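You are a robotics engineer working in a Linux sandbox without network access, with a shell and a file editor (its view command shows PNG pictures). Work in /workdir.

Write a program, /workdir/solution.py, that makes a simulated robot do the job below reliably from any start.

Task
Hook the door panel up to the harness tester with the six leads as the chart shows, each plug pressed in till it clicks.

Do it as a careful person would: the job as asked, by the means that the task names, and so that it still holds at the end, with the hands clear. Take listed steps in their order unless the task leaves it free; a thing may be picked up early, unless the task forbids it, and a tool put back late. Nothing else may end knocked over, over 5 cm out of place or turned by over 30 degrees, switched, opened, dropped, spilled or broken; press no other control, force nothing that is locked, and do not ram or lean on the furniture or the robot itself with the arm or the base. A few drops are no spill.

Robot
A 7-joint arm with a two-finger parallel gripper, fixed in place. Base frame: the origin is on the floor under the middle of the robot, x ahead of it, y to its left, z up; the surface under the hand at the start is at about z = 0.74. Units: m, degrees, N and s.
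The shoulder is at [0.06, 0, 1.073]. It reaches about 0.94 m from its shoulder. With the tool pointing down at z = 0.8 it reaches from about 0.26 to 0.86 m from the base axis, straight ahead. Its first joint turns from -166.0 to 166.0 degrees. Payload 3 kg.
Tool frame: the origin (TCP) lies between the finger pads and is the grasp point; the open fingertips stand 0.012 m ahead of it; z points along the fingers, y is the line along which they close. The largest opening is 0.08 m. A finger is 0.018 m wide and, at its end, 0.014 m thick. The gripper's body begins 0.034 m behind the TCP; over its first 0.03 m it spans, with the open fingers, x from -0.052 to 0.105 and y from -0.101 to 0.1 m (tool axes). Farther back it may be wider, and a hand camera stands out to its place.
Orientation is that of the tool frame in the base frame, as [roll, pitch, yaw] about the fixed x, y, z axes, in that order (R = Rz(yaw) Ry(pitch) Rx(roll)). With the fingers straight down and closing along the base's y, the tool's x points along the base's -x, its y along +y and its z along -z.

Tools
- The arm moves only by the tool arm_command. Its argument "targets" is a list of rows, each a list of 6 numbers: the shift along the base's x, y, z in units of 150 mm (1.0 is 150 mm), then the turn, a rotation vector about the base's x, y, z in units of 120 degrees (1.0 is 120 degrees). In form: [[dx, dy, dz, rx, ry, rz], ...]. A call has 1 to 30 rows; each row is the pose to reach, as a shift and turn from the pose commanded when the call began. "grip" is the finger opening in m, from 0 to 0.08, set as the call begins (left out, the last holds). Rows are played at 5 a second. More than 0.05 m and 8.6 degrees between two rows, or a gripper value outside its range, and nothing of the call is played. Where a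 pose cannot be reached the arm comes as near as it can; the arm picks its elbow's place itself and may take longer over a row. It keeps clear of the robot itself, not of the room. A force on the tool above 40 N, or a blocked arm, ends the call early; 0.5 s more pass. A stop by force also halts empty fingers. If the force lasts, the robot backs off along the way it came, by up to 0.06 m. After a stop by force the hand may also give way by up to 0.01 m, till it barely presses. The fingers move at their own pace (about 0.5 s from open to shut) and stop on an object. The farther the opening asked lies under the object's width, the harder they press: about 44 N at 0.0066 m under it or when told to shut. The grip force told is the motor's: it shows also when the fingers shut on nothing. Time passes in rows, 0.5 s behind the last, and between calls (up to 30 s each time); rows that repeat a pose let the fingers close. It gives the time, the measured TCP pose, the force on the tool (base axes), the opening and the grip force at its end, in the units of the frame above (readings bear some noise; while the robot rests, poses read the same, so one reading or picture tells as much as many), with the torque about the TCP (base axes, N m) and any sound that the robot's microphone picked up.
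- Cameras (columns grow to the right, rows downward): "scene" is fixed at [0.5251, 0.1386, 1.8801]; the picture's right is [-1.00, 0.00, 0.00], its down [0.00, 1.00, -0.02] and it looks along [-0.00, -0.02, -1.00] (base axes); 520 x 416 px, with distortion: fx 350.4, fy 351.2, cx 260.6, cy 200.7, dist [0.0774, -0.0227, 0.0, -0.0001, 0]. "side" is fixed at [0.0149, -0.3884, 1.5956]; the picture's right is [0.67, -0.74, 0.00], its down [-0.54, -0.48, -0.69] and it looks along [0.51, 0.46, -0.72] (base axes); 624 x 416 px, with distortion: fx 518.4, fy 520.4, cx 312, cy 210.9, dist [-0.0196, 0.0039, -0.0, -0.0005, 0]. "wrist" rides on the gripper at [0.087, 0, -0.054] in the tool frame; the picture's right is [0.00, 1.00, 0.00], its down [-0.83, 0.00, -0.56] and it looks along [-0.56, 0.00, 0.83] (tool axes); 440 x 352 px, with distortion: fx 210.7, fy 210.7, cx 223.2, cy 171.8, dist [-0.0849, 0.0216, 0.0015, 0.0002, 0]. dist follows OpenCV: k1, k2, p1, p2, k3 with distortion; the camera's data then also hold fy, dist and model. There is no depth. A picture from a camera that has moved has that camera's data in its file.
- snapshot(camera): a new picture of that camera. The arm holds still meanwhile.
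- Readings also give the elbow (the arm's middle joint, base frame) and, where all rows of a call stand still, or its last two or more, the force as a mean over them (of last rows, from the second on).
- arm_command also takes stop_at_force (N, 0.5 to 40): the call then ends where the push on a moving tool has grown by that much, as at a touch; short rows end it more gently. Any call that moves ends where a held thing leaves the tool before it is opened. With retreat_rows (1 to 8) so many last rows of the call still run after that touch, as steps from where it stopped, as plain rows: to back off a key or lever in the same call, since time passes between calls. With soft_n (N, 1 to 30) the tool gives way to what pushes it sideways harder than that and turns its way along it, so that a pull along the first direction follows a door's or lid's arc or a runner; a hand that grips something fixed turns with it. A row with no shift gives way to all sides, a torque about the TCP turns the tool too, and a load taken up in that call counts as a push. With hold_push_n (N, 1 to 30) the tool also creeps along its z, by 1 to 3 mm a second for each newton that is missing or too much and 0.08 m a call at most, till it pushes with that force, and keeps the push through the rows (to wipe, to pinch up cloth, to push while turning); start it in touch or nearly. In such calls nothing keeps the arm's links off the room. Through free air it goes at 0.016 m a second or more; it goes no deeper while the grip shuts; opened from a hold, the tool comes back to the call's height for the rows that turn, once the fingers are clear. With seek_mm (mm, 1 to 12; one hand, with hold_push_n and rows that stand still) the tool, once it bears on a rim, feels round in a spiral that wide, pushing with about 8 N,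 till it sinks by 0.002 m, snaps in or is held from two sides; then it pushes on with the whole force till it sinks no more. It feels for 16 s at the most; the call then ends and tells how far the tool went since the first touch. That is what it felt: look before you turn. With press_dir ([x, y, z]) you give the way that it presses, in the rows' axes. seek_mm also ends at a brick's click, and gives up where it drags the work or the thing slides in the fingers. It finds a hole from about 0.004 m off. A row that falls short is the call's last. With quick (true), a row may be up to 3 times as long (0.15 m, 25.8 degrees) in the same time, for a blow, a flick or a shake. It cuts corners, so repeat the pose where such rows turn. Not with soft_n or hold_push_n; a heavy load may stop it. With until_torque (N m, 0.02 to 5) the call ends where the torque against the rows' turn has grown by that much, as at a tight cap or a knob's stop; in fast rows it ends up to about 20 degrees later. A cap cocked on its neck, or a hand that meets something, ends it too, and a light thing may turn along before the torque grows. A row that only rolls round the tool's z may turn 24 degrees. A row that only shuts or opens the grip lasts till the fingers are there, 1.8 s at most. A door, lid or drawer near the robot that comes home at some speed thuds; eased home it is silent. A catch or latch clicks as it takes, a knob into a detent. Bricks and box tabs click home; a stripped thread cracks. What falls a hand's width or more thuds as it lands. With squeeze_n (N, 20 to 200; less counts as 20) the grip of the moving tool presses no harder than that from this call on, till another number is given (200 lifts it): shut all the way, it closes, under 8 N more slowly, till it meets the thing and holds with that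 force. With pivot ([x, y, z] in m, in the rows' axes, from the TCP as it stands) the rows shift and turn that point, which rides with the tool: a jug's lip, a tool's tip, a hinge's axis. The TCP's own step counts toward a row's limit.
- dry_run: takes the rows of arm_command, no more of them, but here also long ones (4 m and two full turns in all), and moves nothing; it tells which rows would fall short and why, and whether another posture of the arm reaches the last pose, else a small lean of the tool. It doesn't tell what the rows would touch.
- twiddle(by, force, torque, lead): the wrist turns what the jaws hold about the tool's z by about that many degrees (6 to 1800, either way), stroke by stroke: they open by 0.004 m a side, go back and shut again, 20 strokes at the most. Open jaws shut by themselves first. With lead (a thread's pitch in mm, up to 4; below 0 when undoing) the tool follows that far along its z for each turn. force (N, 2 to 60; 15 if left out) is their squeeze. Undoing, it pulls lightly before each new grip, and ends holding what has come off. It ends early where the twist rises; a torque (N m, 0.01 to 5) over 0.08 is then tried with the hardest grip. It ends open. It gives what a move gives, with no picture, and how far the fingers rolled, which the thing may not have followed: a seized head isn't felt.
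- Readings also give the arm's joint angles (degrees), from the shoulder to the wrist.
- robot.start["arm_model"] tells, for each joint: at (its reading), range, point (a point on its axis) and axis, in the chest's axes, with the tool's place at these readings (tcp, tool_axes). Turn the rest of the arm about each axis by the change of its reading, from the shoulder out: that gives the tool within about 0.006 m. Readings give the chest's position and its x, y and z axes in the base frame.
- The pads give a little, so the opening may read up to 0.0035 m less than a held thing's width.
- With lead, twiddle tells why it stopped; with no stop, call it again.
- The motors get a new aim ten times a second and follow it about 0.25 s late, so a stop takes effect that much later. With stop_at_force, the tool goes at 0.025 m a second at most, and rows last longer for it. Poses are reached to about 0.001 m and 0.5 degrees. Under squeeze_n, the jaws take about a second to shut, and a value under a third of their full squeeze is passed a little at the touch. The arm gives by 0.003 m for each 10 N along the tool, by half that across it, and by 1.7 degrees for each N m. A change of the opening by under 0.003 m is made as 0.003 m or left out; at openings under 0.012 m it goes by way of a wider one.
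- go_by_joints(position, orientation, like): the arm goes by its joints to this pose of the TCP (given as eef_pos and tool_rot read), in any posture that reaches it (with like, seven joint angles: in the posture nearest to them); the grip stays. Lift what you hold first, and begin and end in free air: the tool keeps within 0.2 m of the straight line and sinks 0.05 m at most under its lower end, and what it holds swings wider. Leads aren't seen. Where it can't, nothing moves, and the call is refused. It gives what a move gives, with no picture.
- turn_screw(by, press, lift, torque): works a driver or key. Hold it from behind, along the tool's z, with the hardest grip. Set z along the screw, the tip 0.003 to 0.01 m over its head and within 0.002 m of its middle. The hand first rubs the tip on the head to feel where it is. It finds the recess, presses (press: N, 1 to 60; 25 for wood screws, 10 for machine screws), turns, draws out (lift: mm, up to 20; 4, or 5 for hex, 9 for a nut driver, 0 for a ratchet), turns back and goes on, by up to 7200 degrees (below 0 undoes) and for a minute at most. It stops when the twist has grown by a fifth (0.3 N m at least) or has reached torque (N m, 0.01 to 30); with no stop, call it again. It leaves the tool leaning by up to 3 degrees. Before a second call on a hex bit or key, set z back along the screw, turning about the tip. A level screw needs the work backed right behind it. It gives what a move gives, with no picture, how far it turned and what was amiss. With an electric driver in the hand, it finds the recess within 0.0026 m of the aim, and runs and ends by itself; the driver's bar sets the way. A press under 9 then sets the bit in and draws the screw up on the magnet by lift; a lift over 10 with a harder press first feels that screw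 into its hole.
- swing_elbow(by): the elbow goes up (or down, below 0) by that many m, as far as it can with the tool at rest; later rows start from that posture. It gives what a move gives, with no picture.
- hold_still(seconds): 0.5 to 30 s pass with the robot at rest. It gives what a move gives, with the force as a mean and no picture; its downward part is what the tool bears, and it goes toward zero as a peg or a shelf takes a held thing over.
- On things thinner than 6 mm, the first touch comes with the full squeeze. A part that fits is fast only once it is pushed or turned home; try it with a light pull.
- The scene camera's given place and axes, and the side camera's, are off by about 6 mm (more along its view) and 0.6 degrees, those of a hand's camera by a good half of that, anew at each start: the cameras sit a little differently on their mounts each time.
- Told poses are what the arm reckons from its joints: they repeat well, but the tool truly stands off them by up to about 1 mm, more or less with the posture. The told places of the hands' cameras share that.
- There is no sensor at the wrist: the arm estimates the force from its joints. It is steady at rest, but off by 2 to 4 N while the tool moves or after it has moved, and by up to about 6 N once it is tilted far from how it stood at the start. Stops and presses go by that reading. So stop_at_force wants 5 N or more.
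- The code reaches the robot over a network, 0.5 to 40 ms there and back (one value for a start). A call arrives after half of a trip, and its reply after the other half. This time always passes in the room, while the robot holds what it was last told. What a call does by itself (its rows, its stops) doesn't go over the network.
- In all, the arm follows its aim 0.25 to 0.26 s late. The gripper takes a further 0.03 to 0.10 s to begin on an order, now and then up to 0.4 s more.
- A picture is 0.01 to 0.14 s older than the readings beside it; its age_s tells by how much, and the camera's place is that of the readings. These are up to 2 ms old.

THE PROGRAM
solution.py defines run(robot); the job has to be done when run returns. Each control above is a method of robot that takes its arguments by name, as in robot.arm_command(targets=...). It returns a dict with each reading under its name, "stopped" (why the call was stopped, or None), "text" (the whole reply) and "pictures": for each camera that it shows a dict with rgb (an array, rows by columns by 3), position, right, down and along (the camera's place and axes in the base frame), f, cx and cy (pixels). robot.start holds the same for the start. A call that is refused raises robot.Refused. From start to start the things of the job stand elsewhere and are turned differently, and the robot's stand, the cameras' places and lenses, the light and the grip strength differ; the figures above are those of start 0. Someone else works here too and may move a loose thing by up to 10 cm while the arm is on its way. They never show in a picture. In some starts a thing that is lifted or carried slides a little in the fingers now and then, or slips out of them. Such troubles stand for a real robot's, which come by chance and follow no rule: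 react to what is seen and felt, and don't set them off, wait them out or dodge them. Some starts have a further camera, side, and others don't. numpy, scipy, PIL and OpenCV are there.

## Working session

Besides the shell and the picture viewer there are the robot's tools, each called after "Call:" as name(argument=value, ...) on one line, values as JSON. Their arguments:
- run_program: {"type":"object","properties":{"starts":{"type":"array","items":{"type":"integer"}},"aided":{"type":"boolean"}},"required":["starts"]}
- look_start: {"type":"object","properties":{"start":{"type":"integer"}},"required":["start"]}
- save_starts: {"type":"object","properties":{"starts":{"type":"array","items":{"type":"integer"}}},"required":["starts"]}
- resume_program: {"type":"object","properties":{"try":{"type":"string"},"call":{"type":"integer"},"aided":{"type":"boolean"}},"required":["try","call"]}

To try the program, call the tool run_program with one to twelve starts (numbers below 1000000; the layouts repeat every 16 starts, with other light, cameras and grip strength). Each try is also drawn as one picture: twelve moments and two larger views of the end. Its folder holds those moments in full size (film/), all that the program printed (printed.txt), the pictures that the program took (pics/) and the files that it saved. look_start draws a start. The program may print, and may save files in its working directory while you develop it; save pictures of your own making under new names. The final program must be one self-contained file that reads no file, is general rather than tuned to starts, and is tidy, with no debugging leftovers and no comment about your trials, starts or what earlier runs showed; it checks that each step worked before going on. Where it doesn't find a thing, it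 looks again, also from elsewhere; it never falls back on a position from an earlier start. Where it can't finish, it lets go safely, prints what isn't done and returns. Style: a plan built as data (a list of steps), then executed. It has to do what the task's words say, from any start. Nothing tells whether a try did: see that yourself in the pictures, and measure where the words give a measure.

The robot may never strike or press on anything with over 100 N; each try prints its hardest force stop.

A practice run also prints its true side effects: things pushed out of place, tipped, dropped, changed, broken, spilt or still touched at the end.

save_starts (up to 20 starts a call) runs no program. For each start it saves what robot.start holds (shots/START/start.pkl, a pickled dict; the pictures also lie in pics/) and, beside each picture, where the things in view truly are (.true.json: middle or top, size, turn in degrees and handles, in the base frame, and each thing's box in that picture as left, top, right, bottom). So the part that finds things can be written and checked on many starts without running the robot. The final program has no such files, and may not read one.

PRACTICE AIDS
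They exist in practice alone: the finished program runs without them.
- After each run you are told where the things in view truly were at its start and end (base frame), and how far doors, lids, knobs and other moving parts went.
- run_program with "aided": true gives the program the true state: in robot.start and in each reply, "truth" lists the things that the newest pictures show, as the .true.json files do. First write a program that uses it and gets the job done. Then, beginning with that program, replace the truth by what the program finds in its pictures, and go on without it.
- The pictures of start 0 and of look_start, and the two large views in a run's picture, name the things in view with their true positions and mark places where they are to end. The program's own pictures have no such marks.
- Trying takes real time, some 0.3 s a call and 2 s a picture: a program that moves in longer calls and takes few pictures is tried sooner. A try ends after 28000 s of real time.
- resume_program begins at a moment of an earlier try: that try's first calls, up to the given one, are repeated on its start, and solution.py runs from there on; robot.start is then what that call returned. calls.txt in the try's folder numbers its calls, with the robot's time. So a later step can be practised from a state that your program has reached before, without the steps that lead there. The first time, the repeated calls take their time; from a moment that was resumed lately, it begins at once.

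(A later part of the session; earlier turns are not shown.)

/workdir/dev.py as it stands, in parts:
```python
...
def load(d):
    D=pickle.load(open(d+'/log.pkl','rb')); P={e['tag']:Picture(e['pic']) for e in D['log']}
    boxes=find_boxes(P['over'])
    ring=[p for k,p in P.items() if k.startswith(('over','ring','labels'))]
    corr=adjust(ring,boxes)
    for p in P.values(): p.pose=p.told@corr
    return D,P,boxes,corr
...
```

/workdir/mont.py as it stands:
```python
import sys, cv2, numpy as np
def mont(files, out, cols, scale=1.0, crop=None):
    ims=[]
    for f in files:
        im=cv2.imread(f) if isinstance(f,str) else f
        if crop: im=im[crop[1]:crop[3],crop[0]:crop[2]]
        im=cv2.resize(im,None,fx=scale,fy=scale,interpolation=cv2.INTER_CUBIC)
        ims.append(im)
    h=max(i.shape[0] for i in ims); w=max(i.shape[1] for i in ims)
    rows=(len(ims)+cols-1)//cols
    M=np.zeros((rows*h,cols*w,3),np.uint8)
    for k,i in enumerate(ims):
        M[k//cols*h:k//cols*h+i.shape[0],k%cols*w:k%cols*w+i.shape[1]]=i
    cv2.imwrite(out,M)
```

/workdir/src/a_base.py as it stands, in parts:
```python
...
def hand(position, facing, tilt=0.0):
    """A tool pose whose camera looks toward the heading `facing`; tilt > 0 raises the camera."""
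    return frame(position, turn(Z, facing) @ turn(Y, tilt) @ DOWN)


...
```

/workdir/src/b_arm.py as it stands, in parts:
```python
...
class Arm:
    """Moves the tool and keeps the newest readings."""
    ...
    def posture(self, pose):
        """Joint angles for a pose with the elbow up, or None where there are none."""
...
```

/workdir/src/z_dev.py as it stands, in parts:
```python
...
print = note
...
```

View /workdir/v/hand.png

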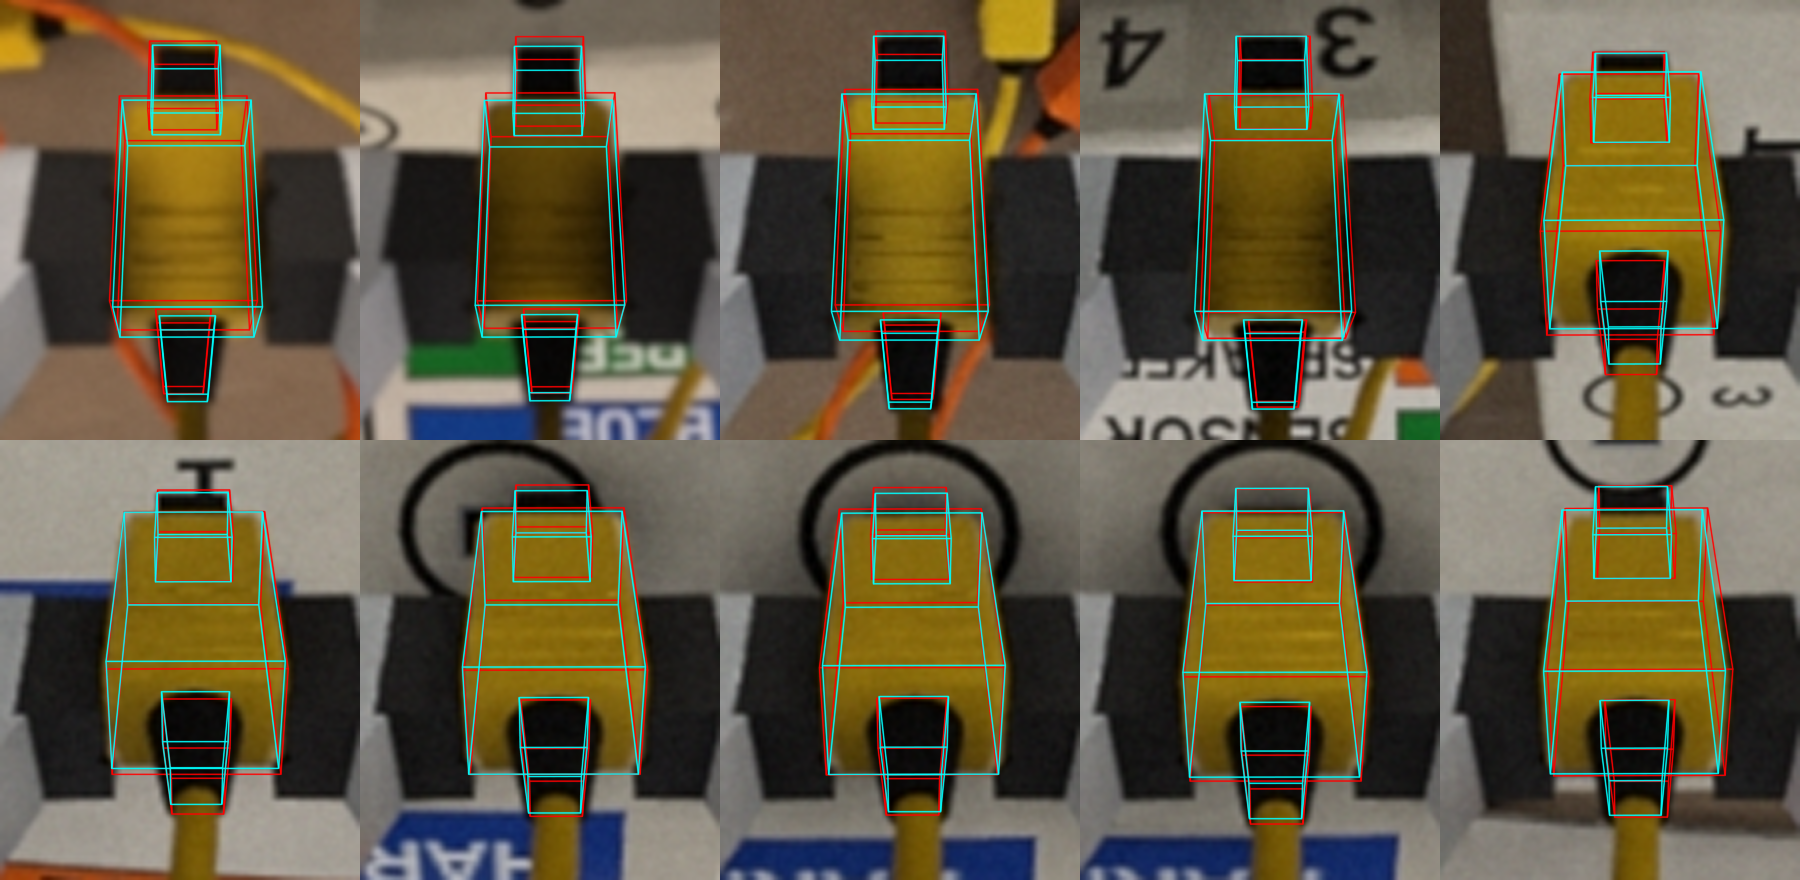

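```bash
cd /workdir && python - <<'E'
from dev import *
class R: pass
r=R(); r.start=pickle.load(open('shots/0/start.pkl','rb')); a=Arm(r)
print(a.model['range'], a.model['point'], a.model['at'], a.model['tcp'])
for tilt in (0,-15,15,-30,30):
  out=[]
  for z in (0.76,0.85,1.0,1.135,1.2,1.3):
    ok=[]
    for rad in np.arange(0.2,1.0,0.01):
        j=a.posture(hand((rad,0,z),0,tilt))
        if j is not None and 35<j[3]<160: ok.append(rad)
    out.append((z,round(min(ok),2),round(max(ok),2)))
  print(tilt,[(z,float(x),float(y)) for z,x,y in out])
for rad in (0.7,0.75,0.8,0.82,0.84): print(rad,a.posture(hand((rad,0,0.76),0,0)))
E
```

```text
[[-164.0, 164.0], [-99.0, 99.0], [-164.0, 164.0], [6.0, 174.0], [-164.0, 164.0], [-33.0, 179.0], [-209.0, 119.0]] [[0.06, 0.0, 0.0], [0.06, 0.0, 0.0], [0.012, -0.0511, 0.3081], [0.067, 0.0076, 0.3264], [0.3247, 0.2825, 0.2156], [0.3247, 0.2825, 0.2156], [0.385, 0.3468, 0.1087]] [46.8, -12.82, 0.05, 131.34, 0.08, 61.38, 46.94] [0.3851, 0.347, 0.0087]
0 [(0.76, 0.43, 0.85), (0.85, 0.45, 0.86), (1.0, 0.41, 0.85), (1.135, 0.27, 0.81), (1.2, 0.2, 0.78), (1.3, 0.2, 0.72)]
-15 [(0.76, 0.46, 0.9), (0.85, 0.49, 0.91), (1.0, 0.48, 0.9), (1.135, 0.37, 0.87), (1.2, 0.2, 0.84), (1.3, 0.2, 0.79)]
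15 [(0.76, 0.37, 0.8), (0.85, 0.39, 0.8), (1.0, 0.35, 0.79), (1.135, 0.2, 0.75), (1.2, 0.2, 0.71), (1.3, 0.2, 0.65)]
-30 [(0.76, 0.59, 0.93), (0.85, 0.52, 0.95), (1.0, 0.53, 0.95), (1.135, 0.46, 0.92), (1.2, 0.37, 0.9), (1.3, 0.2, 0.85)]
30 [(0.76, 0.32, 0.74), (0.85, 0.33, 0.75), (1.0, 0.29, 0.73), (1.135, 0.2, 0.69), (1.2, 0.2, 0.65), (1.3, 0.2, 0.59)]
0.7 [  0.01    43.0364  -0.0008 104.635   -0.0071  32.3282  -0.0129]
0.75 [ 0.011  50.0558 -0.0002 90.7542 -0.0076 39.1891 -0.0116]
0.8 [ 0.012  58.6527  0.0004 74.0216 -0.0083 47.3225 -0.0106]
0.82 [ 0.0125 63.3926  0.0007 64.9694 -0.0087 51.635  -0.0102]
0.84 [ 0.013  69.1226  0.0012 54.0895 -0.0092 56.7828 -0.01  ]
```

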